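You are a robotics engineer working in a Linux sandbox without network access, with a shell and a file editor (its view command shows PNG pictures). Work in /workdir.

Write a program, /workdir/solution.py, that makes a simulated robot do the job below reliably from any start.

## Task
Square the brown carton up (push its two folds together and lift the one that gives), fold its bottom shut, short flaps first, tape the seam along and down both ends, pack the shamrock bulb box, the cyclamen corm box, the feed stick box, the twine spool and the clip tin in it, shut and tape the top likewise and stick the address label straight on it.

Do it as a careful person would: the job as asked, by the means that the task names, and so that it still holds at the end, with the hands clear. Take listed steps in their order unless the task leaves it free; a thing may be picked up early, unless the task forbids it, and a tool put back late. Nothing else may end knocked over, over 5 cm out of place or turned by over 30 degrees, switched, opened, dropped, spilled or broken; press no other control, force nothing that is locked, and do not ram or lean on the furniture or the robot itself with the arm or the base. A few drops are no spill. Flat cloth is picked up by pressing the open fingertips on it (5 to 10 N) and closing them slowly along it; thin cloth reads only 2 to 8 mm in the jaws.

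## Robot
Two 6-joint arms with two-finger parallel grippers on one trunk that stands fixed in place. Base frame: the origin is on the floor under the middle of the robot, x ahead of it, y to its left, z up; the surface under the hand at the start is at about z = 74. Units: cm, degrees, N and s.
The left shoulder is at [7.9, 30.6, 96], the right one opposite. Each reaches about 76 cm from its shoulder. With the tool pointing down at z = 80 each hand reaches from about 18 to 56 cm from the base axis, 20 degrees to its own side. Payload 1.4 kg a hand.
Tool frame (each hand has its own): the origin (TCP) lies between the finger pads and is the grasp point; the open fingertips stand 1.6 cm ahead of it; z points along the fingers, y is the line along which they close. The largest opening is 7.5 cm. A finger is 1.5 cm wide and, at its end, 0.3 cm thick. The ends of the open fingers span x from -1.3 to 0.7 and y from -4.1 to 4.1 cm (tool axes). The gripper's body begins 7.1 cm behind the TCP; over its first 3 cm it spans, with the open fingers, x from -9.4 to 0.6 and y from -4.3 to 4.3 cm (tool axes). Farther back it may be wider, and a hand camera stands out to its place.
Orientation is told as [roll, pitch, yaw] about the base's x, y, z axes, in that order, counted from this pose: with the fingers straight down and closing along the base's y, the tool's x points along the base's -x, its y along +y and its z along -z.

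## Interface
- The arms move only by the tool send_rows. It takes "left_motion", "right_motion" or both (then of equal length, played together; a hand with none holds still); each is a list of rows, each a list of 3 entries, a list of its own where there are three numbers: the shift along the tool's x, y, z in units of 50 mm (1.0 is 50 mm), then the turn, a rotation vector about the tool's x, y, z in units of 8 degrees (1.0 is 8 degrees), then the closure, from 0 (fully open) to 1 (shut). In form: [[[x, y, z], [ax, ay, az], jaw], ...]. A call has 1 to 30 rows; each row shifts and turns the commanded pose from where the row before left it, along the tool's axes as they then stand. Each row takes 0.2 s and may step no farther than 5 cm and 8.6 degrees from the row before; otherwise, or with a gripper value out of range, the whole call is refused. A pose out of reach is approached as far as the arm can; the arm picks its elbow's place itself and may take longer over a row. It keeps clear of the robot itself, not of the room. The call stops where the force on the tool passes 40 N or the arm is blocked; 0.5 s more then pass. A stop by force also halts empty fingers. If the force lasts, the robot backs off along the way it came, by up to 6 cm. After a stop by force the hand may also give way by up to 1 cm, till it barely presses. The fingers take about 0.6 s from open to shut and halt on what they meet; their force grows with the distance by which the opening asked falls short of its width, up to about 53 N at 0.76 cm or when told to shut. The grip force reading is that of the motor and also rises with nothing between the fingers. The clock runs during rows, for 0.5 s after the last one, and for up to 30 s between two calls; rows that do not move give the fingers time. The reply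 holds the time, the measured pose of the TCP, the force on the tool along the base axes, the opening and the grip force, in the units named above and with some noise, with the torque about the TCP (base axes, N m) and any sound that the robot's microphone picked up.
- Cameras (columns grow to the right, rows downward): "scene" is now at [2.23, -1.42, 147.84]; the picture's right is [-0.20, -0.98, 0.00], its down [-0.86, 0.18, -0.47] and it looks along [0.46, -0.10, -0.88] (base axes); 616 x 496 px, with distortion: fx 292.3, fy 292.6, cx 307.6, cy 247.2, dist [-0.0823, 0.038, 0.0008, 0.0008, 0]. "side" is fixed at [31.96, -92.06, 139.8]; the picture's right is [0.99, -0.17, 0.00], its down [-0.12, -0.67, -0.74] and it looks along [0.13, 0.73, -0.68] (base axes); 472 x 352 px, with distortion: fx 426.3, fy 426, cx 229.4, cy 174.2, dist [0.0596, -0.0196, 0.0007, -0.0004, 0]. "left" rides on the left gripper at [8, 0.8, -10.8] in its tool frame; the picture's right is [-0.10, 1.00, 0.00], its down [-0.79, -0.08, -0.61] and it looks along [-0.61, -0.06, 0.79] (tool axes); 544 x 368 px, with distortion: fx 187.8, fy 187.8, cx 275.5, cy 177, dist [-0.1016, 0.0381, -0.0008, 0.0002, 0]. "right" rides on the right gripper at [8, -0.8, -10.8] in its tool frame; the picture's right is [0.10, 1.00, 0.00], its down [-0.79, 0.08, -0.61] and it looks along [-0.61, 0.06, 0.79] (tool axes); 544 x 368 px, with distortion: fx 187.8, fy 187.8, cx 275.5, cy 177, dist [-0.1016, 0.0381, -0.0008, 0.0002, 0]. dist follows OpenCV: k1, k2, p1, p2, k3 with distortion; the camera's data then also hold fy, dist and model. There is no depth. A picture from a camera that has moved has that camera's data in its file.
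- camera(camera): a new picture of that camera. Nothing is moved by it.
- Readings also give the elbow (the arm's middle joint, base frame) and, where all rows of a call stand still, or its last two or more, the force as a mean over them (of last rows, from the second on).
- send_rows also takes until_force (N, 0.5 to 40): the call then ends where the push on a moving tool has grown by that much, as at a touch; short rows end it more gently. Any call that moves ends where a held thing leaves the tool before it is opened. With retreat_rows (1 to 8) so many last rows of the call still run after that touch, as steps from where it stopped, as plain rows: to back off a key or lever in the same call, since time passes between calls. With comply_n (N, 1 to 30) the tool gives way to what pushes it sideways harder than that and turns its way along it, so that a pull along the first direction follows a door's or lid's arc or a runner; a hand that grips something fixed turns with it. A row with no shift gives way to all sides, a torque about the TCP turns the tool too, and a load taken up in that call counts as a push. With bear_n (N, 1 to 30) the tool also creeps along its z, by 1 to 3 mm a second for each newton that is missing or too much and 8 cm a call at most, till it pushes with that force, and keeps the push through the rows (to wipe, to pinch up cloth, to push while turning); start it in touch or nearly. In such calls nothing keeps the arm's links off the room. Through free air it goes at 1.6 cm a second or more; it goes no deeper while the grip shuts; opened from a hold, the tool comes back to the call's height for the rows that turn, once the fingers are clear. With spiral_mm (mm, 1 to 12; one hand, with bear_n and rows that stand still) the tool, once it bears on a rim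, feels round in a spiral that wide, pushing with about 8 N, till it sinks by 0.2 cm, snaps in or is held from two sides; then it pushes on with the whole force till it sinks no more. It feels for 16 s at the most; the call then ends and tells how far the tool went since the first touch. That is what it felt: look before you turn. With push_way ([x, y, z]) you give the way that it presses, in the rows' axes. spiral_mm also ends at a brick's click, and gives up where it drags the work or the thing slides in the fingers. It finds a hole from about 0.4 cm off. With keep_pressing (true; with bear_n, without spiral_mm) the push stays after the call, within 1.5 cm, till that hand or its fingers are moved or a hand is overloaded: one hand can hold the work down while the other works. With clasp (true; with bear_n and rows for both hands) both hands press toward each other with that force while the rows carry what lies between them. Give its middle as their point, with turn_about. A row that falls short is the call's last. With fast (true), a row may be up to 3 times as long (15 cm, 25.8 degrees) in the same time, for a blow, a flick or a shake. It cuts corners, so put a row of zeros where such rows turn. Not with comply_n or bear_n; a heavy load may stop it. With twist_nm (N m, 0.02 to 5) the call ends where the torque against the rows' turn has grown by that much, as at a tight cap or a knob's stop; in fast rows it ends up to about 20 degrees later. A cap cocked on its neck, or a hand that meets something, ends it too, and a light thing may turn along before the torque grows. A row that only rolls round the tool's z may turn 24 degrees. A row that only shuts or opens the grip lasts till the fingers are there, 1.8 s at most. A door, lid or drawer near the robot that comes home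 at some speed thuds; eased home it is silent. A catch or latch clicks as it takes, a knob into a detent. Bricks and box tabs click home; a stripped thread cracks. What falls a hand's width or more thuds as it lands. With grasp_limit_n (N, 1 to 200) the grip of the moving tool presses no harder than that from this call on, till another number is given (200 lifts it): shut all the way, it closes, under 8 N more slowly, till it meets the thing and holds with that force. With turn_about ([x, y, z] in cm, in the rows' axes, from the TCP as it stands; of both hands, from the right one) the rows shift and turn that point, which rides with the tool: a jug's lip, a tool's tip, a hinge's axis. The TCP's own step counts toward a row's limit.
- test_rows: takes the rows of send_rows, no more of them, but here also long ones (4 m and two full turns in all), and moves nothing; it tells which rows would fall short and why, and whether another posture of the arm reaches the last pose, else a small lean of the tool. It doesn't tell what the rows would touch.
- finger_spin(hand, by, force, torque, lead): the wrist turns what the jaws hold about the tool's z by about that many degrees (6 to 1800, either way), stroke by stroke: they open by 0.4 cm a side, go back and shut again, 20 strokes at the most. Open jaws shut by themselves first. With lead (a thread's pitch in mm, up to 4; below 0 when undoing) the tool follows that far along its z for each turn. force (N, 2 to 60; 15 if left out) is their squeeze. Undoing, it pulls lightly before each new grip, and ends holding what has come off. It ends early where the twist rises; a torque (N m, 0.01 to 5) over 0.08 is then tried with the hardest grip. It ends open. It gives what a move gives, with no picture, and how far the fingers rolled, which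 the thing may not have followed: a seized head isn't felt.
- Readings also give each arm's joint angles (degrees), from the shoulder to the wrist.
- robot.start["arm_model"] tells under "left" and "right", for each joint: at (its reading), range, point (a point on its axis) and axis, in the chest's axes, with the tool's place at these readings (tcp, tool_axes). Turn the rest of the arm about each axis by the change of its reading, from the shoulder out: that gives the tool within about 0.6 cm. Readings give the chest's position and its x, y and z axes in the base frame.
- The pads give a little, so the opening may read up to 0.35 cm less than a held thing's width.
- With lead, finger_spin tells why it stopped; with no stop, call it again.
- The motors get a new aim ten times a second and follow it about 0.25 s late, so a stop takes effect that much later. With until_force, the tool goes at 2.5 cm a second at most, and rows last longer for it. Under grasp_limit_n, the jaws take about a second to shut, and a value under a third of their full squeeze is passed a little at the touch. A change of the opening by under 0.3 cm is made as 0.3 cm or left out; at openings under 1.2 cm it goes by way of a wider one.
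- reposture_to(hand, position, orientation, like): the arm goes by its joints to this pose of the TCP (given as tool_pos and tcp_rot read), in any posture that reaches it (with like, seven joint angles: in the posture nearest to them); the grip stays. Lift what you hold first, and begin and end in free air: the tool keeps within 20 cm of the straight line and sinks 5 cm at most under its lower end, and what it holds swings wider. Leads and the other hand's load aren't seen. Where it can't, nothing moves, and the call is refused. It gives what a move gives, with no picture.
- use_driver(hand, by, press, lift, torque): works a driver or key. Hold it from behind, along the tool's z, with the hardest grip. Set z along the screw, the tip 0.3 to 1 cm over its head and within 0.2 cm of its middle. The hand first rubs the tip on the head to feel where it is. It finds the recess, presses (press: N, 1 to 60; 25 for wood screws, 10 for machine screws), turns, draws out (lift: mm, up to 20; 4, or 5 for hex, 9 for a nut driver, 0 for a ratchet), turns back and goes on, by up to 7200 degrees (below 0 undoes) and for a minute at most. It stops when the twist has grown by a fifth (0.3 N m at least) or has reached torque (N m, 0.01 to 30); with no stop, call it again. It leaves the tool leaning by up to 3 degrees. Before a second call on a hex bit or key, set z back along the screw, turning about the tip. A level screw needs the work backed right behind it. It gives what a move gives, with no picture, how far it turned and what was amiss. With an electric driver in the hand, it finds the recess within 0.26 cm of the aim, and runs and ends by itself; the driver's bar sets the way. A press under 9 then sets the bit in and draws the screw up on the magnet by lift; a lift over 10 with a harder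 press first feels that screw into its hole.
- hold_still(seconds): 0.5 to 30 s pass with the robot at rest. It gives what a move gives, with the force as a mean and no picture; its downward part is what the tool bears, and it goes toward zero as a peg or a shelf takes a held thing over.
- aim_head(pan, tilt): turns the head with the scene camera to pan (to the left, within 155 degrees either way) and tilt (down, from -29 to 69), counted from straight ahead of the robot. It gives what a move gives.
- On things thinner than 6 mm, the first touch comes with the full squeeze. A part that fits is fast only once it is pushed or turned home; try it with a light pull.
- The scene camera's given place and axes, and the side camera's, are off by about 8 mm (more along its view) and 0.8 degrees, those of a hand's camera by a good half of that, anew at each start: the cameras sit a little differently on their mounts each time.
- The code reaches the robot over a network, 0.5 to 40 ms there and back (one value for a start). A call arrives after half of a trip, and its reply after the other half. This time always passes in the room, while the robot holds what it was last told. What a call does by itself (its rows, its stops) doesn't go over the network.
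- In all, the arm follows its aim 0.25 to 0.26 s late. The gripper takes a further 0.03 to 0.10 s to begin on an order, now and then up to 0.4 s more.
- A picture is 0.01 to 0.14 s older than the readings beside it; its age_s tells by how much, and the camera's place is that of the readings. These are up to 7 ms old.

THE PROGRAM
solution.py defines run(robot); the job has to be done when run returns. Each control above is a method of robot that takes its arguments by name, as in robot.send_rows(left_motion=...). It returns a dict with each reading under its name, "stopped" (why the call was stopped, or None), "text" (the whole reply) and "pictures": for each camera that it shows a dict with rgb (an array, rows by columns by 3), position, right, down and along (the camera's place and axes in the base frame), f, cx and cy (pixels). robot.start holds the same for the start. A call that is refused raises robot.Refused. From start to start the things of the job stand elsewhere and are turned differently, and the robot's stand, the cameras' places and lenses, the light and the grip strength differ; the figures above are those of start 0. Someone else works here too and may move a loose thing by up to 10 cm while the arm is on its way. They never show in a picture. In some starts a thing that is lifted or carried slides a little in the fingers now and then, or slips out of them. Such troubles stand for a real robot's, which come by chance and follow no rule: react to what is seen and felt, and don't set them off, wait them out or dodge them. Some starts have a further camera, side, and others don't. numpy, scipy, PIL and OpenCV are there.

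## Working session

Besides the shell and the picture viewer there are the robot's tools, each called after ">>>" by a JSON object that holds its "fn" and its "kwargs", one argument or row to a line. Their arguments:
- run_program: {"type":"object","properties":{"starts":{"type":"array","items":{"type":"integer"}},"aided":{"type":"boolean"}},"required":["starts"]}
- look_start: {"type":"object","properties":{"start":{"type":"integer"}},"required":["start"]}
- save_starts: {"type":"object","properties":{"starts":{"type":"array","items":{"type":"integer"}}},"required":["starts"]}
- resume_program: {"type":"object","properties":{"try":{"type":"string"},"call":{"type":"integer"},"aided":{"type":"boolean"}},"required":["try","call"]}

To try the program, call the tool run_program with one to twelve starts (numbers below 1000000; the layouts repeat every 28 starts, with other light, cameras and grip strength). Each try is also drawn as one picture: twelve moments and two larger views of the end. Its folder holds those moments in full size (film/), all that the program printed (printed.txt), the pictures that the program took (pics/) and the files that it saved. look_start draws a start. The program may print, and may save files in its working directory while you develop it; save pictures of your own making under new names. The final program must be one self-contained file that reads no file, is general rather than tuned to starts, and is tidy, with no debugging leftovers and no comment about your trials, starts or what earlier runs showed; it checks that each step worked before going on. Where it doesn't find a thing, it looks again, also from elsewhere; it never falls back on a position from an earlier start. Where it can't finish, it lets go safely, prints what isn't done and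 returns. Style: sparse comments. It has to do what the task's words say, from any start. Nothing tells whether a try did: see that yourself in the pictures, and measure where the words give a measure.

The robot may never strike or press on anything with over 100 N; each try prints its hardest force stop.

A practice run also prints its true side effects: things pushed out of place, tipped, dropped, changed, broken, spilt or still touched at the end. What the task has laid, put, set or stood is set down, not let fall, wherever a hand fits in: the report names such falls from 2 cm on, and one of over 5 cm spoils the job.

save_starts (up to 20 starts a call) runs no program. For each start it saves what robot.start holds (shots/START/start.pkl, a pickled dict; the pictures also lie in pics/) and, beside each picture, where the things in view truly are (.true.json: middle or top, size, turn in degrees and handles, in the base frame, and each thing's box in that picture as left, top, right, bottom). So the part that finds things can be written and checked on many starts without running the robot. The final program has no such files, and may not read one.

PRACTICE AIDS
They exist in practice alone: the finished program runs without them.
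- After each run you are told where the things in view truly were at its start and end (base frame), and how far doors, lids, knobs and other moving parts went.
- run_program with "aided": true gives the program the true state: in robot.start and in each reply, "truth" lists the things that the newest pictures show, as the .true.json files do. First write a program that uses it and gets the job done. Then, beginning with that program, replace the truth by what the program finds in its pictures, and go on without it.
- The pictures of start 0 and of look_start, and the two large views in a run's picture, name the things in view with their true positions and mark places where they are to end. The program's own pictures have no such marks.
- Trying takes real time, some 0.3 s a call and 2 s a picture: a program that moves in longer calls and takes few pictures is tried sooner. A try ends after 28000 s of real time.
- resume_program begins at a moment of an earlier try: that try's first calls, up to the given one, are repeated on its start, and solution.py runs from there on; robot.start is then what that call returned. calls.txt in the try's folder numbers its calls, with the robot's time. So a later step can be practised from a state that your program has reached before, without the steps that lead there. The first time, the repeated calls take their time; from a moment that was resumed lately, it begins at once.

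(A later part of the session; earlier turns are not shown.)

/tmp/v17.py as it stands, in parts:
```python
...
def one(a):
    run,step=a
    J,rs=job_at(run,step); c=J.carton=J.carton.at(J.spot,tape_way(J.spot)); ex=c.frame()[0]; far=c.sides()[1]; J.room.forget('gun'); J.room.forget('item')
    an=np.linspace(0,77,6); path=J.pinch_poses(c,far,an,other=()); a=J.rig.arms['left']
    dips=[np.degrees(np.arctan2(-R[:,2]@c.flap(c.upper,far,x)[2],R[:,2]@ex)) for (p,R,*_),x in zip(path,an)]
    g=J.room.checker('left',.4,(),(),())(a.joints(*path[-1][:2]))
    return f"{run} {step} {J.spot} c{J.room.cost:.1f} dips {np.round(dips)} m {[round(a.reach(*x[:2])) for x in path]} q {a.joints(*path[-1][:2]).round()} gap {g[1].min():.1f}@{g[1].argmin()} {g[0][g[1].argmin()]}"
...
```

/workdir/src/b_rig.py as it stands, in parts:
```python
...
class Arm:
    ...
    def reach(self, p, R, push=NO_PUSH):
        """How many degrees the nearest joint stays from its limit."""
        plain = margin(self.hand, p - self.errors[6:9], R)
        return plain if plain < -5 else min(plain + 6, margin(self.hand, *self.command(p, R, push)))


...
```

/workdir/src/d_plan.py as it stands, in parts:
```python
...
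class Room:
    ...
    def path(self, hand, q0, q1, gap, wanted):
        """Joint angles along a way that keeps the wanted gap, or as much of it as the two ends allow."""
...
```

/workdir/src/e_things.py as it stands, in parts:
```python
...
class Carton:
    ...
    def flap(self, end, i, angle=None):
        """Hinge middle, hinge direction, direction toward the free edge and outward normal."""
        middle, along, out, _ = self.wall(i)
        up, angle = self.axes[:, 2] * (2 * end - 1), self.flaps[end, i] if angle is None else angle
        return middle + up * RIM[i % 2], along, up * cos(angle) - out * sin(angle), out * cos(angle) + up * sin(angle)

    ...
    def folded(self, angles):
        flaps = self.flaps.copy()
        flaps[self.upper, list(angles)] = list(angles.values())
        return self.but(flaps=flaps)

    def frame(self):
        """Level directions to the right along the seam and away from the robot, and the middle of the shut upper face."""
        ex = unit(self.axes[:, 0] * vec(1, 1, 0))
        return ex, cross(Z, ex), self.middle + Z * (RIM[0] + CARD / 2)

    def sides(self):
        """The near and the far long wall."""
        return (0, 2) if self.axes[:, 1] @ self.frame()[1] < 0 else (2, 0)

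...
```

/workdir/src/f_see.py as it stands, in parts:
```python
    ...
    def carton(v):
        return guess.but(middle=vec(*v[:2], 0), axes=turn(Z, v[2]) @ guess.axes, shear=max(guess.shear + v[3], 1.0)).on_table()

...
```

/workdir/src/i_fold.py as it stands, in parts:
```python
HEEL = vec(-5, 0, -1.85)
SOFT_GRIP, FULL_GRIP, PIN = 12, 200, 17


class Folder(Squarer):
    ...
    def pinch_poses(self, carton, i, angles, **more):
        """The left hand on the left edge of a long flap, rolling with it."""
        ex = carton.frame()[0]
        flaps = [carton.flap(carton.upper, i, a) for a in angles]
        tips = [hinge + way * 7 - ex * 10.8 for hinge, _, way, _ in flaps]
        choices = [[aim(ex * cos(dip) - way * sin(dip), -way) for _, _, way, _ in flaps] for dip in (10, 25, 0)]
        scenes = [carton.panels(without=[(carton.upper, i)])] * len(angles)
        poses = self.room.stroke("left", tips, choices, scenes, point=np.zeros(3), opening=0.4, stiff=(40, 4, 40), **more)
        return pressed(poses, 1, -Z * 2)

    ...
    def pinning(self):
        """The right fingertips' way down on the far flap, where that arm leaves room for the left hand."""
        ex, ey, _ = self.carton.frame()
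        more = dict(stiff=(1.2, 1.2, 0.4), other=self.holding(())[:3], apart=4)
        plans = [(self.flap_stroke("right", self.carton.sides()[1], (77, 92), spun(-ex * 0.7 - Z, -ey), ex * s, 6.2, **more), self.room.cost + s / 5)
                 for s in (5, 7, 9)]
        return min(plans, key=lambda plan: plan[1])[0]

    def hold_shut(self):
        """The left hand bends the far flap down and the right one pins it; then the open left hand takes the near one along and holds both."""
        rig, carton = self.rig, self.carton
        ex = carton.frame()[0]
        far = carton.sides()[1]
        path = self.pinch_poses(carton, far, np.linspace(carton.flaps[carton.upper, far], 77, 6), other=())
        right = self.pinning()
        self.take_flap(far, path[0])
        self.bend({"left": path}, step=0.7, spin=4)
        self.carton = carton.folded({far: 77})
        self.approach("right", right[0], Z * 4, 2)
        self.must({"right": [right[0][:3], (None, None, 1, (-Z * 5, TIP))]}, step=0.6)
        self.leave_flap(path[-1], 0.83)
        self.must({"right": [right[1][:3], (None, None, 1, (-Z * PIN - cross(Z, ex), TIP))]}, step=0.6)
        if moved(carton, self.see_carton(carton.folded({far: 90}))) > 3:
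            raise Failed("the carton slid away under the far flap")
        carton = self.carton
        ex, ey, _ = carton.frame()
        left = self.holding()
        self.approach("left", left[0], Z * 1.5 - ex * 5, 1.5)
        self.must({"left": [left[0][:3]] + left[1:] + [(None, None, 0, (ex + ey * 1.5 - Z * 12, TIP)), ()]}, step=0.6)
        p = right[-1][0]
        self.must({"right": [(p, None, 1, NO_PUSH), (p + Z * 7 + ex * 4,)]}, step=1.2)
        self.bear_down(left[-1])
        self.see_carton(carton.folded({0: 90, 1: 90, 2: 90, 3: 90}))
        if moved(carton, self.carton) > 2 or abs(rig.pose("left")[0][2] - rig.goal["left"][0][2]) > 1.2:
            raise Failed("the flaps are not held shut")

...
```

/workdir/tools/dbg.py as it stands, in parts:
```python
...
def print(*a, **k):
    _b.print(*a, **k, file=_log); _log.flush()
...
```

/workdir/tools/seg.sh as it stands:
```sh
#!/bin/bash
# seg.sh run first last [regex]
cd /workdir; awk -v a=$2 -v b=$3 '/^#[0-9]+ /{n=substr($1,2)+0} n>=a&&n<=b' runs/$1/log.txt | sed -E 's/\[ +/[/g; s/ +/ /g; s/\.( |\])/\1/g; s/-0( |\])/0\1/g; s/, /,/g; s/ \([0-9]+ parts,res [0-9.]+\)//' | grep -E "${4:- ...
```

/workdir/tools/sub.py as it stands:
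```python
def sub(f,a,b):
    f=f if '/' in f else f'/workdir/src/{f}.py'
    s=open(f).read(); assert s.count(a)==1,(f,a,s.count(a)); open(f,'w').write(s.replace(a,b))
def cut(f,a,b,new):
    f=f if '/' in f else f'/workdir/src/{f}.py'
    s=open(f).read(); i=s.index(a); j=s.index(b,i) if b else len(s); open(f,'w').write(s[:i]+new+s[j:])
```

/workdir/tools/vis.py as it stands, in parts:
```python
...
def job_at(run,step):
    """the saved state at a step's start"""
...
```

```bash
cd /workdir && python3 - <<'E'
import sys; sys.path.insert(0,'tools')
from sub import *
sub('i_fold','for dip in (10, 25, 0)]','for dip in (10, 25, 31, 0)]')
sub('i_fold','stiff=(40, 4, 40), **more)','stiff=(40, 6, 40), **more)')
sub('i_fold','np.linspace(carton.flaps[carton.upper, far], 77, 6)','np.linspace(carton.flaps[carton.upper, far], BENT, 6)')
sub('i_fold','carton.folded({far: 77})','carton.folded({far: BENT})')
sub('i_fold','(77, 92), spun','(BENT, 92), spun')
sub('i_fold','SOFT_GRIP, FULL_GRIP, PIN = 12, 200, 17\n','SOFT_GRIP, FULL_GRIP, PIN = 12, 200, 17\nBENT = 74\n')
E
sed -i 's/np.linspace(0,77,6)/np.linspace(0,BENT,6)/' /tmp/v17.py; python3 /tmp/v17.py | grep " 8 \|start7"
cat > /tmp/v19.py <<'E'
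exec(open('/workdir/tools/vis.py').read())
from multiprocessing import Pool
def one(a):
    run,step=a
    J,rs=job_at(run,step); c=J.carton.folded({1:90,3:90}); ex=c.frame()[0]; far=c.sides()[0]
    an=np.array((0, 14, 28, 42, 55, 66, 76)); path=J.pinch_poses(c,far,an,other=()); a=J.rig.arms['left']
    dips=[np.degrees(np.arctan2(-R[:,2]@c.flap(c.upper,far,x)[2],R[:,2]@ex)) for (p,R,*_),x in zip(path,an)]
    return f"{run} {step} {c.middle[:2].round()} c{J.room.cost:.1f} dips {np.round(dips)} m {[round(a.reach(*x[:2])) for x in path]}"
with Pool(2) as p: print('\n'.join(p.map(one,[(r,s) for r in ('111_start7','111_start19','108_start10','111_start13') for s in (3,7)])))
E
python3 /tmp/v19.py; W=220 tools/seg.sh 111_start27 76 186 "SEE.*(square|see_tube|slide|open_up)|Trouble|>>|flaps" | cut -c1-130 | head -60
```

```text
111_start7 4 [ 44.7 -17. ] c0.4 dips [10. 10. 10. 10. 10. 10.] m [46, 45, 43, 36, 27, 16] q [-63.  30. 134. -71.  26.  73.] gap 7.6@6 [19.4   5.45 97.12]
111_start7 8 [ 44.7 -17. ] c9.1 dips [10. 10. 10. 10. 13. 16.] m [29, 27, 22, 16, 13, 8] q [-65.  48. 128. -79.  34.  71.] gap 1.1@6 [19.25  3.64 89.88]
111_start27 8 [ 44.83 -17.  ] c10.2 dips [10. 10. 10. 10. 14. 17.] m [28, 26, 21, 15, 13, 7] q [-66.  47. 129. -79.  36.  71.] gap 1.3@6 [19.47  3.52 89.98]
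111_start19 8 [ 43.5 -17. ] c12.4 dips [25. 25. 25. 25. 17. 26.] m [49, 48, 47, 40, 14, 14] q [-68.  46. 124. -70.  46.  68.] gap 1.3@6 [18.14  1.21 90.9 ]
108_start18 8 [ 44.06 -17.  ] c8.0 dips [10. 10. 10. 10. 12. 18.] m [31, 29, 24, 18, 13, 11] q [-65.  48. 126. -77.  35.  71.] gap 0.8@6 [18.64  3.42 90.01]
108_start10 8 [ 43.5 -24. ] c3.1 dips [10. 10. 10. 10. 10. 13.] m [35, 34, 30, 24, 17, 14] q [-67.  52. 118. -75.  28.  72.] gap 1.1@6 [19.78 -0.61 89.36]
111_start13 8 [ 41. -17.] c12.4 dips [25. 25. 25. 25. 16. 25.] m [48, 46, 45, 43, 16, 15] q [-68.  46. 127. -74.  43.  69.] gap 0.6@6 [16.12  2.47 90.63]
111_start7 3 [ 45. -17.] c0.3 dips [10. 10. 10. 10. 10. 10. 10.] m [45, 48, 42, 37, 33, 31, 27]
111_start7 7 [ 42. -16.] c0.4 dips [10. 10. 10. 10. 10. 10. 12.] m [28, 31, 30, 27, 23, 17, 14]
111_start19 3 [ 43. -17.] c0.3 dips [10. 10. 10. 10. 10. 10. 10.] m [44, 47, 41, 36, 32, 29, 25]
111_start19 7 [ 39. -17.] c3.0 dips [10. 10. 10. 10. 10. 13. 15.] m [24, 25, 24, 20, 15, 14, 12]
108_start10 3 [ 44. -24.] c0.3 dips [10. 10. 10. 10. 10.  9.  9.] m [48, 42, 36, 32, 28, 27, 26]
108_start10 7 [ 39. -22.] c0.3 dips [10. 10. 10. 10. 10. 10. 12.] m [31, 32, 31, 28, 23, 18, 14]
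111_start13 3 [ 41. -17.] c0.3 dips [10. 10. 10. 10. 10. 10. 10.] m [41, 45, 42, 37, 33, 31, 28]
111_start13 7 [ 39. -26.] c0.3 dips [10. 10. 10. 10. 10. 10. 10.] m [37, 39, 39, 36, 33, 28, 23]
#84 SEE square<open_up carton [50.3 -22.4 74.5] way -88.5 shear 2 fits 0.77/0.00
 carton [49.8 -22.6 74.7] moved[-0.5 -0.2 0.2] turned[0 0 0] shear 2 flaps [[0,0,0,0],[0,0,0,0]]
#95 SEE see_tube<square carton [50.6 -22.4 75.1] way -89.6 shear 6 fits 0.89/0.09 0.76/0.00
 carton [49.8 -22 74.7] moved[-0.8 0.4 -0.4] turned[0 0 0] shear 2 flaps [[0,0,0,0],[0,0,0,0]]
#99 SEE square<open_up carton [50.6 -22.3 75.1] way -89.5 shear 6 fits 0.75/0.00
 carton [49.8 -22 74.7] moved[-0.8 0.3 -0.4] turned[0 -1 0] shear 2 flaps [[0,0,0,0],[0,0,0,0]]
#110 SEE see_tube<square carton [50.6 -22.3 74.3] way -89.5 shear 1 fits 0.89/0.00 0.76/0.00
 carton [49.8 -22 74.7] moved[-0.7 0.3 0.4] turned[0 -1 0] shear 2 flaps [[0,0,0,0],[0,0,0,0]]
#114 SEE square<open_up carton [50.5 -22 74.3] way -89.3 shear 1 fits 0.90/0.00
 carton [49.8 -22 74.7] moved[-0.7 -0.1 0.4] turned[0 -1 0] shear 2 flaps [[0,0,0,0],[0,0,0,0]]
#129 SEE see_tube<square carton [50.4 -24.3 74.5] way -85.1 shear 2 fits 0.79/0.00 0.50/0.00
 carton [49.9 -23.9 74.7] moved[-0.5 0.4 0.2] turned[0 0 0] shear 2 flaps [[0,0,0,0],[0,0,0,0]]
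#133 SEE square<open_up carton [50.4 -24.1 74.5] way -85.1 shear 2 fits 0.95/0.00
 carton [49.9 -24 74.7] moved[-0.5 0.1 0.2] turned[0 -1 0] shear 2 flaps [[0,0,0,0],[0,0,0,0]]
#148 SEE see_tube<square carton [50.6 -25.6 74.6] way -82.0 shear 3 fits 0.71/0.02 0.47/0.00
 carton [50.2 -25.2 74.7] moved[-0.4 0.4 0.1] turned[0 0 0] shear 2 flaps [[0,0,0,0],[0,0,0,0]]
#152 SEE square<open_up carton [50.6 -25.6 74.6] way -82.0 shear 3 fits 0.70/0.01
 carton [50.2 -25.3 74.7] moved[-0.4 0.4 0.1] turned[1 -1 0] shear 2 flaps [[0,0,0,0],[0,0,0,0]]
#163 SEE see_tube<square carton [50.9 -25.6 75.1] way -81.6 shear 6 fits 0.72/0.00 0.96/0.03
 carton [50.2 -25.3 74.7] moved[-0.7 0.3 -0.4] turned[1 -1 0] shear 2 flaps [[0,0,0,0],[0,0,0,0]]
#167 SEE square<open_up carton [50.9 -25.6 74.5] way -81.6 shear 2 fits 0.46/0.00
 carton [50.2 -25.3 74.7] moved[-0.6 0.4 0.2] turned[1 -1 0] shear 2 flaps [[0,0,0,0],[0,0,0,0]]
#170 SEE square<open_up carton [50.7 -25.6 74.5] way -81.9 shear 2 fits 0.89/0.00
 carton [50.2 -25.3 74.7] moved[-0.5 0.3 0.2] turned[1 -1 0] shear 2 flaps [[0,0,0,0],[0,0,0,0]]
#181 SEE see_tube<square carton [50.9 -25.6 75.1] way -81.6 shear 6 fits 0.73/0.00 0.97/0.04
 carton [50.2 -25.3 74.7] moved[-0.7 0.3 -0.4] turned[1 -1 0] shear 2 flaps [[0,0,0,0],[0,0,0,0]]
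#185 SEE square<open_up carton [50.9 -25.6 74.5] way -81.6 shear 2 fits 0.46/0.00
 carton [50.2 -25.3 74.7] moved[-0.6 0.4 0.2] turned[1 -1 0] shear 2 flaps [[0,0,0,0],[0,0,0,0]]
Trouble in squaring the carton: the carton does not open.
```

```bash
cd /workdir && sed -n 1,192p src/h_square.py
```

```text
def jaw_for(opening):
    return float(np.clip(1 - opening / 7.5, 0, 1))


def pressed(poses, jaw, forces, point=TIP):
    forces = np.broadcast_to(forces, (len(poses), 3))
    return [(p, R, jaw, (force, point)) for (p, R), force in zip(poses, forces)]


def spun(z, x, angles=(0, -50, 50, -100, 100)):
    return [aim(z, turn(z, a) @ x) for a in angles]


def swept_zones(poses, opening):
    """The ground that a hand passes over at the height of the items."""
    points = np.vstack([np.vstack(hand_points(opening)) @ R.T + p for p, R in poses])
    low = np.float32(points[points[:, 2] < TABLE + 4.3, :2])
    return [Box(vec(*middle, TABLE), turn(Z, yaw), (*size, 60)) for middle, size, yaw in [cv2.minAreaRect(low)]] if len(low) else []


# The tube's angle, its shift to the right, the push along the right wall and across it, and the right hand's lean.
CRACKING = [(2, 0, 21, 0), (9, 0, 21, 2), (15, 0, 17, 3.5), (26, 0, 12, 3.5), (36, 0, 10, 3), (47, 0, 9, 3), (58, 0, 8, 3), (69, 0, 7, 3)]
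RAISING = [(0, 0, 7, 2, 10), (26, 0, 10, 3.5, 10), (36, 0, 9, 3, 10), (47, 0, 8, 3, 7), (60, 0, 7, 3, 0), (75, 0, 8, 3, -10), (90, 0, 8, 3, -23),
           (90, 0.2, 7, 3, -23), (90, 9, 7, 3, -23), (105, 9, 10, 2.5, -35), (120, 9, 7, 2.5, -42), (138, 9, 4, 2.5, -46)]
SQUARE, AJAR = 8, 7
CLASP = 4.8


class Tube:
    """The carton's states on the way through some steps, a centimetre left of where it lies."""

    def __init__(self, flat, steps):
        self.ex, self.ey = ex, ey = flat.axes[:, 0], flat.axes[:, 2]
        angles = [max(step[0], flat.shear) for step in steps]
        feet = [vec(*flat.wall(0)[0][:2], TABLE) + ex * (step[1] * (flat.shear < 50) - 1) for step in steps]
        self.states = [lying_carton(foot, ex, angle) for foot, angle in zip(feet, angles)]
        self.scenes = [state.panels() for state in self.states]
        self.left = [foot - ey * 3 - ex * 12.6 + Z * (2.5 if step[1] else 0.1) for foot, step in zip(feet, steps)]
        self.right = [foot - ey * 3 + ex * 12 + self.way(angle) * 17 + Z * CARD for foot, angle in zip(feet, angles)]
        self.pushes = [self.way(angle + 90) * step[3] - self.way(angle) * step[2] for angle, step in zip(angles, steps)]
        self.braces = [ex * (3 + step[1] / 3) if step[1] else ex * (-push @ ex - 1) - Z * 4 for push, step in zip(self.pushes, steps)]

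    def way(self, angle):
        return self.ex * cos(angle) + Z * sin(angle)

    def leaning(self, side, swing, lean, flip=1):
        d = turn(Z, side * swing) @ self.ex * side
        return aim(d * sin(lean) - Z * cos(lean), -cross(Z, d) * side * flip)


class Squarer(Eyes):
    cracks = 0

    def bracing(self, flat, **more):
        """The left fingertip's path at the left fold, and how hard the hand is put to it."""
        room, tube = self.room, Tube(flat, RAISING[:SQUARE + 1])
        choices = [tube.leaning(1, 0, 35, -1)] + [tube.leaning(1, swing, 35 + swing / 8) for swing in (0, 25, 50, 65)]
        poses = room.stroke("left", tube.left[:2], choices, tube.scenes, stiff=(20, 20, 20), wanted=1.5, other=(), **more)
        cost = room.cost
        poses += room.stroke("left", tube.left[2:], [poses[-1][1]], tube.scenes[2:], after=poses[-1][1], other=(), **more)
        return pressed(poses, 1, tube.braces), max(cost, room.cost / 1.5)

    def cracking(self, flat, **more):
        """The right fingertip's corner in the right fold."""
        tube, corner = Tube(flat, CRACKING), vec(0.7, 0.3, 1.6)
        choices = [tube.leaning(-1, *pair) for pair in ((60, 47), (40, 44), (20, 42))]
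        tips, scenes = [tube.right[0] + tube.ex * 3] + tube.right, tube.scenes[:1] + tube.scenes
        poses = self.room.stroke("right", tips, choices, scenes, point=corner, stiff=(10, 10, 10), wanted=1.5, other=(), **more)
        return pressed(poses[1:], 1, tube.pushes, corner), self.room.cost

    def raising(self, flat, **more):
        """The right fingers' flank on the right fold, leaning over it more and more."""
        tube = Tube(flat, RAISING)
        axes = [aim(-tube.way(90 - step[4]) + tube.ey * 0.15, -tube.ey) for step in RAISING]
        flank = vec(0, -0.8 * np.sign(axes[0][:, 1] @ tube.ex), 0.4)
        tips = [tip + Z * 0.3 for tip in tube.right]
        poses = self.room.stroke("right", tips, [axes], tube.scenes, point=flank, stiff=(6, 0.7, 6), other=(), **more)
        return pressed(poses, 1, tube.pushes, flank), 2 * self.room.cost

    def squaring_cost(self, flat, bound=np.inf):
        cost = 0
        for plan, weight in ((self.bracing, 1.7), (self.cracking, 1), (self.raising, 1)):
            if cost < bound:
                cost = max(cost, weight * plan(flat, skip=("item",))[1])
        return cost

    def opening_place(self, bearable):
        """The flat carton as it lies or, if the hands lack room there, slid to the nearest place where they have it."""
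        flat = self.carton
        best = (0 if flat.shear > AJAR else self.squaring_cost(flat), flat)
        if best[0] < bearable:
            return flat
        foot, way = flat.wall(0)[0], bearing(flat.axes[:, 0])
        fixed = [box for key, box in self.room.boxes.items() if not key.startswith(("table", "item"))]
        shifts = product((0, -4, -8, -12, 4), (0, -4, 4), (0, -88 - way, -98 - way))
        for dx, dy, yaw in sorted(shifts, key=lambda d: np.hypot(*d[:2]) + 0.15 * abs(d[2]))[1:]:
            half, there = (lying_carton(foot + vec(dx, dy, 0) * s, heading(way + yaw * s), 2) for s in (0.5, 1))
            points = np.vstack([edge_points(box.corners()[[0, 2, 6, 4]], True, 2) for box in half.panels() + there.panels()])
            if there.middle[0] > self.table[0] + 8 and points[:, 0].min() > 18 and min(box.distance(points).min() for box in fixed) > 1.2:
                best = min(best, (self.squaring_cost(there, best[0]), there), key=lambda option: option[0])
                if best[0] < 2.5:
                    break
        return best[1]

    def dragging(self, hand, ends, s, t):
        """A cost, the poses of an upright fingertip on the flat carton at both ends of its way, and its shift."""
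        tips = [c.wall(0)[0] + c.axes[:, 0] * s + c.axes[:, 2] * t + Z for c in ends]
        out, bent = heading(bearing(tips[0] - shoulder(hand))), Box(PLATFORM.middle, PLATFORM.axes, PLATFORM.half * 2 + 7)
        choices = [R for lean in (10, 28) for R in spun(out * sin(lean) - Z * cos(lean), -out, (0, 60, -60))]
        poses = self.room.stroke(hand, tips, choices, [[bent]] * 2, stiff=(2, 2, 0.3), play=8, skip=("table",), other=())
        return self.room.cost - 0.1 * t, *poses, tips[1] - tips[0]

    def slide(self, there):
        """Drags the flat carton under the fingertips of both hands."""
        flat, paths = self.carton, {}
        for hand, spots in zip(HANDS, ([(-2, 3), (-5, -3), (-8, -9)], [(21, 3), (21, -5)])):
            _, start, end, way = min((self.dragging(hand, (flat, there), *spot) for spot in spots), key=lambda option: option[0])
            pull = way / max(np.linalg.norm(way), 3) * 3 - Z * 9
            paths[hand] = [start, (*start, 1, (-Z * 9, TIP)), (*start, 1, (pull, TIP)), end, (), (*end, 1, (-Z * 9, TIP)), (*end, 1, NO_PUSH)]
            self.go(hand, start[0] + Z * 4, start[1], 1)
        if moved(flat, self.see_carton()) < 2:
            self.must(paths, step=0.7, spin=2.5)
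            self.must({hand: [(path[-1][0] + Z * 6,)] for hand, path in paths.items()})
            self.rest(*HANDS)
            self.see_carton(there, reach=8)

    def square(self):
        """Pushes the folds together and lifts the right one, then folds the tube well past square, so that it stays open."""
        flat = self.carton
        ex, ajar = flat.axes[:, 0], flat.shear > AJAR
        left, right = self.bracing(flat)[0], (self.raising if ajar else self.cracking)(flat)[0]
        self.go("left", left[0][0] + Z * 6, left[0][1], 1)
        self.go("right", right[0][0] + ex * 3 + Z * 6, right[0][1], 1)
        if moved(flat, self.see_carton()) > 0.8:
            return
        self.must({"left": [(left[0][0] + Z,)]}, step=1.5)
        self.must({"left": [(*left[0][:3], (-Z * 3, TIP))]}, step=0.3)
        if not ajar:
            self.crack(flat, left[0], right, (0.5, 0.62, 0.38)[self.cracks % 3])
            self.cracks += 1
            there = Tube(flat, CRACKING).states[2]
            seen = self.see_tube(there, (18, 6))
            if seen.shear <= AJAR or np.linalg.norm((seen.wall(0)[0] - there.wall(0)[0]) @ there.axes * (1, 1, 0.5)) > 1.8:
                self.must({"left": [(None, None, 1, NO_PUSH), (left[0][0] + Z * 6,)]}, step=0.8)
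                return
            flat = lying_carton(flat.wall(0)[0], ex, seen.shear)
            right = self.raising(flat)[0]
            self.go("right", right[0][0] + ex * 3 + Z * 3, right[0][1], 1, 1.5)
        self.raise_tube(flat, left, right)
        self.see_tube(self.carton, (88, 58, 28))

    def crack(self, flat, left, right, hover):
        """A flat tube opens only if the right fingertip meets its fold between the two layers, so that height is felt from the table."""
        rig, tube = self.rig, Tube(flat, CRACKING)
        p, R, _, (_, corner) = right[0]
        ex = tube.ex
        left = pressed([left[:2]] * len(right), 1, tube.braces)
        self.must({"right": [(p + ex * 3 + Z * 0.5,)]}, step=1.5)
        self.must({"right": [(p + ex * 3 - Z * 0.5, R, 1, (-Z * 3, corner))]}, step=0.3)
        level = rig.pose("right")[0][2] + hover
        p = vec(*p[:2], level)
        for gap in (3, 2.6, 2.2, 1.8):
            self.must({"right": [(p + ex * gap, R, 1, NO_PUSH)]}, step=0.3)
            p[2] += 0.7 * (level - rig.pose("right")[0][2])
        self.must({"right": [(p, R, 1, (-ex * 4, corner))]}, step=0.3)
        light = (None, None, None, (ex * 3 - Z * 4, TIP))
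        if (p - rig.pose("right")[0]) @ ex < 1.3:
            self.must({"left": [light, left[0]], "right": [(p, R, 1, (-ex * 7, corner)), (p, R, 1, right[0][3])]}, step=0.6)
            self.must({"left": left[1:], "right": right[1:]}, step=0.6)
            self.must({"left": [light], "right": [pose[:3] + (NO_PUSH,) for pose in right[:2:-1]]}, step=1)
            p, R = right[3][:2]
        self.must({"right": [(p + ex * 4, R, 1, NO_PUSH)]}, step=0.8)

    def raise_tube(self, flat, left, right):
        tube = Tube(flat, RAISING)
        p, R, _, (_, flank) = right[0]
        ex = tube.ex
        self.must({"right": [(p + ex * 2.5, R)]}, step=1.2)
        self.must({"right": [(p, R, 1, (-ex * 3, flank))]}, step=0.4)
        self.must({"left": left, "right": right[:len(left)]}, step=0.6)
        p, R = left[-1][:2]
        self.must({"left": [(p - ex * 2 + Z, R, 1, NO_PUSH), (p - ex * 3 + Z * 4,)]})
        self.carton = tube.states[SQUARE]
        self.rest("left")
        self.must({"right": right[SQUARE + 1:]}, step=0.6)
        self.rig.wait(2)
        p, R = right[SQUARE][:2]
        self.must({"right": right[-2:SQUARE - 1:-1] + [(p, R, 1, NO_PUSH)]}, step=0.8)
        self.must({"right": [(p + tube.way(30) * 5,), (p + tube.way(30) * 9 + Z * 3,)]}, step=0.6)
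```

```bash
cd /workdir && python3 - <<'E'
import sys; sys.path.insert(0,'tools')
from sub import *
sub('i_fold','for dip in (10, 25, 31, 0)]','for dip in (10, 25, 0)]')
E
for r in runs/1[01][481]_*; do echo -n "$(basename $r | sed 's/_start/./'):$(grep -c 'SEE see_tube<square' $r/log.txt) "; done; echo; W=200 tools/seg.sh 111_start27 84 129 "crack" | cut -c1-170;  W=200 tools/seg.sh 111_start27 186 215 "crack|SEE" | cut -c1-170
```

```text
101.9:0 104.0:2 104.11:2 104.13:3 104.17:2 104.2:2 104.20:2 104.22:2 104.3:2 104.6:2 104.7:2 104.8:4 104.9:2 108.1:2 108.10:2 108.12:2 108.14:2 108.15:2 108.16:2 108.18:3 108.19:2 108.21:2 108.23:2 108.4:2 108.5:2 111.13:2 111.19:2 111.2:2 111.20:2 111.23:2 111.24:2 111.25:2 111.26:2 111.27:8 111.5:2 111.7:2 111.8:2 114.2:0 
#87 198s crack<square | r p[47.6 -46.5 76.7] e[0.1 -0.2 0.3] a0 F[1 1 1] o0.0
#88 200s crack<square | r p[47.3 -46.4 75.6] e[-0.1 -0.1 0.2] a1 F[-5 4 6] o0.0
#89 202s crack<square | r p[47.4 -46.3 75.8] e[0 0 -0.3] a0 F[-2 1 0] o0.0
#90 203s crack<square | r p[47.3 -45.9 75.9] e[-0.2 -0.1 -0.5] a1 F[2 -1 -1] o0.0
#91 204s crack<square | r p[47.3 -45.5 76.2] e[-0.2 0 -0.4] a0 F[2 -2 -1] o0.0
#92 205s crack<square | r p[47.3 -45.1 76.2] e[-0.1 0 -0.3] a0 F[5 -5 -2] o0.0
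#93 208s crack<square | r p[46.6 -41.4 76.4] e[-0.8 1.9 0 ] a5 F[-4 2 1] o0.0
#94 210s crack<square | r p[47.9 -47.1 76.8] e[0.4 0.2 0.4] a1 F[-4 4 1] o0.0
#102 221s crack<square | r p[47.5 -46.1 78.1] e[0.1 -0.1 0.4] a1 F[-1 1 1] o0.0
#103 223s crack<square | r p[46.9 -46.3 75.8] e[-0.5 -0.2 -0.9] a2 F[-1 1 1] o0.0
#104 224s crack<square | r p[47.5 -46.2 76.4] e[0.1 -0.2 0 ] a0 F[0 0 -1] o0.0
#105 225s crack<square | r p[47.2 -45.9 76.1] e[-0.2 -0.2 -0.3] a1 F[2 -1 -1] o0.0
#106 226s crack<square | r p[47.2 -45.4 76.3] e[-0.2 -0.2 -0.4] a1 F[1 -1 0] o0.0
#107 227s crack<square | r p[47.3 -44.9 76.4] e[-0.1 0 -0.3] a0 F[2 -2 0] o0.0
#108 230s crack<square | r p[46.7 -41.1 76.6] e[-0.7 2 -0.1] a5 F[1 -1 -1] o0.0
#109 232s crack<square | r p[47.8 -47 77 ] e[0.3 0.1 0.2] a0 F[-4 4 1] o0.0
#117 243s crack<square | r p[47.5 -46.2 76.8] e[0 -0.1 0.3] a0 F[-3 4 3] o0.0
#118 245s crack<square | r p[47.4 -46.2 75.7] e[-0.1 -0.1 0.2] a1 F[-4 1 6] o0.0
#119 247s crack<square | r p[47.5 -46.1 75.9] e[0 0 -0.2] a0 F[-1 0 0] o0.0
#120 248s crack<square | r p[47.4 -45.7 76 ] e[-0.1 -0.1 -0.2] a0 F[4 -4 -2] o0.0
#121 249s crack<square | r p[47.3 -45.3 76.1] e[-0.2 -0.1 -0.2] a1 F[3 -2 0] o0.0
#122 250s crack<square | r p[47.3 -45 76.1] e[-0.2 -0.1 -0.2] a1 F[3 -3 -2] o0.0
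#123 253s crack<square | r p[47.2 -43.5 76.5] e[-0.2 -0.4 0.2] a1 F[2 -9 -1] o0.0
#124 256s crack<square | l p[43.3 -7.4 79.9] e[-3.3 -8 4.6] a20 F[0 1 1] o0.0 | r p[44.2 -33.3 78.8] e[-3.2 9.7 2.5] a24 F[0 -1 0] o0.0
#126 264s crack<square | l p[44.9 -1.5 75.3] e[-1.7 -2.1 -0.1] a5 F[-1 -2 2] o0.0 | r p[45.7 -30.6 89.3] e[-1.6 1.6 -1.8] a6 F[-2 0 -1] o0.0
#127 269s crack<square | l p[44.9 -1.4 75.2] e[-1.6 -2 -0.1] a5 F[-1 -2 2] o0.0 | r p[47.3 -41.3 82.9] e[-0.1 0.1 0.2] a1 F[0 1 0] o0.0
#128 270s crack<square | r p[47.4 -45.4 83.1] e[0 0 0.3] a0 F[-3 3 0] o0.0
#189 SEE see_tube<find_carton carton [50.7 -25.6 74.5] way -81.8 shear 2 fits 0.85/0.00 0.92/0.00 0.30/0.40 0.45/0.25 0.46/0.22
#195 SEE see_tube<find_carton carton [50.7 -25.6 74.5] way -81.8 shear 2 fits 0.96/0.00 0.96/0.00 0.38/0.38 0.48/0.23 0.48/0.22
#196 SEE gun by scene: [54.9 -54.5 0.6]
#196 SEE shamrock bulb box by scene: [37.4 22.1 76 ] y84 TRUE [37.2,21.9,76.0] y81.0 t0
#196 SEE cyclamen corm box by scene: [64.3 28.2 76 ] y83 TRUE [64.0,28.0,76.0] y-97.0 t0
#196 SEE feed stick box by scene: [47.9 24.1 75.2] y47 TRUE [47.8,24.0,75.2] y-131.0 t0
#196 SEE twine spool by scene: [61.3 17 75.9] y0 TRUE [61.0,16.8,75.9] y116.0 t0
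#196 SEE clip tin by scene: [69.8 19.1 75.5] y1 TRUE [69.3,18.8,75.5] y-114.0 t0
#201 SEE slide<open_up carton [50.7 -25.5 74.5] way -81.9 shear 2 fits 0.59/0.00
#208 SEE slide<open_up carton [45 -22 74.5] way -95.6 shear 2 fits 0.59/0.00
#212 SEE square<open_up carton [45 -22 74.5] way -95.7 shear 2 fits 0.57/0.00
#215 451s crack<square | r p[38.9 -45 76.4] e[0 0.1 0.1] a0 F[-2 0 4] o0.0
```

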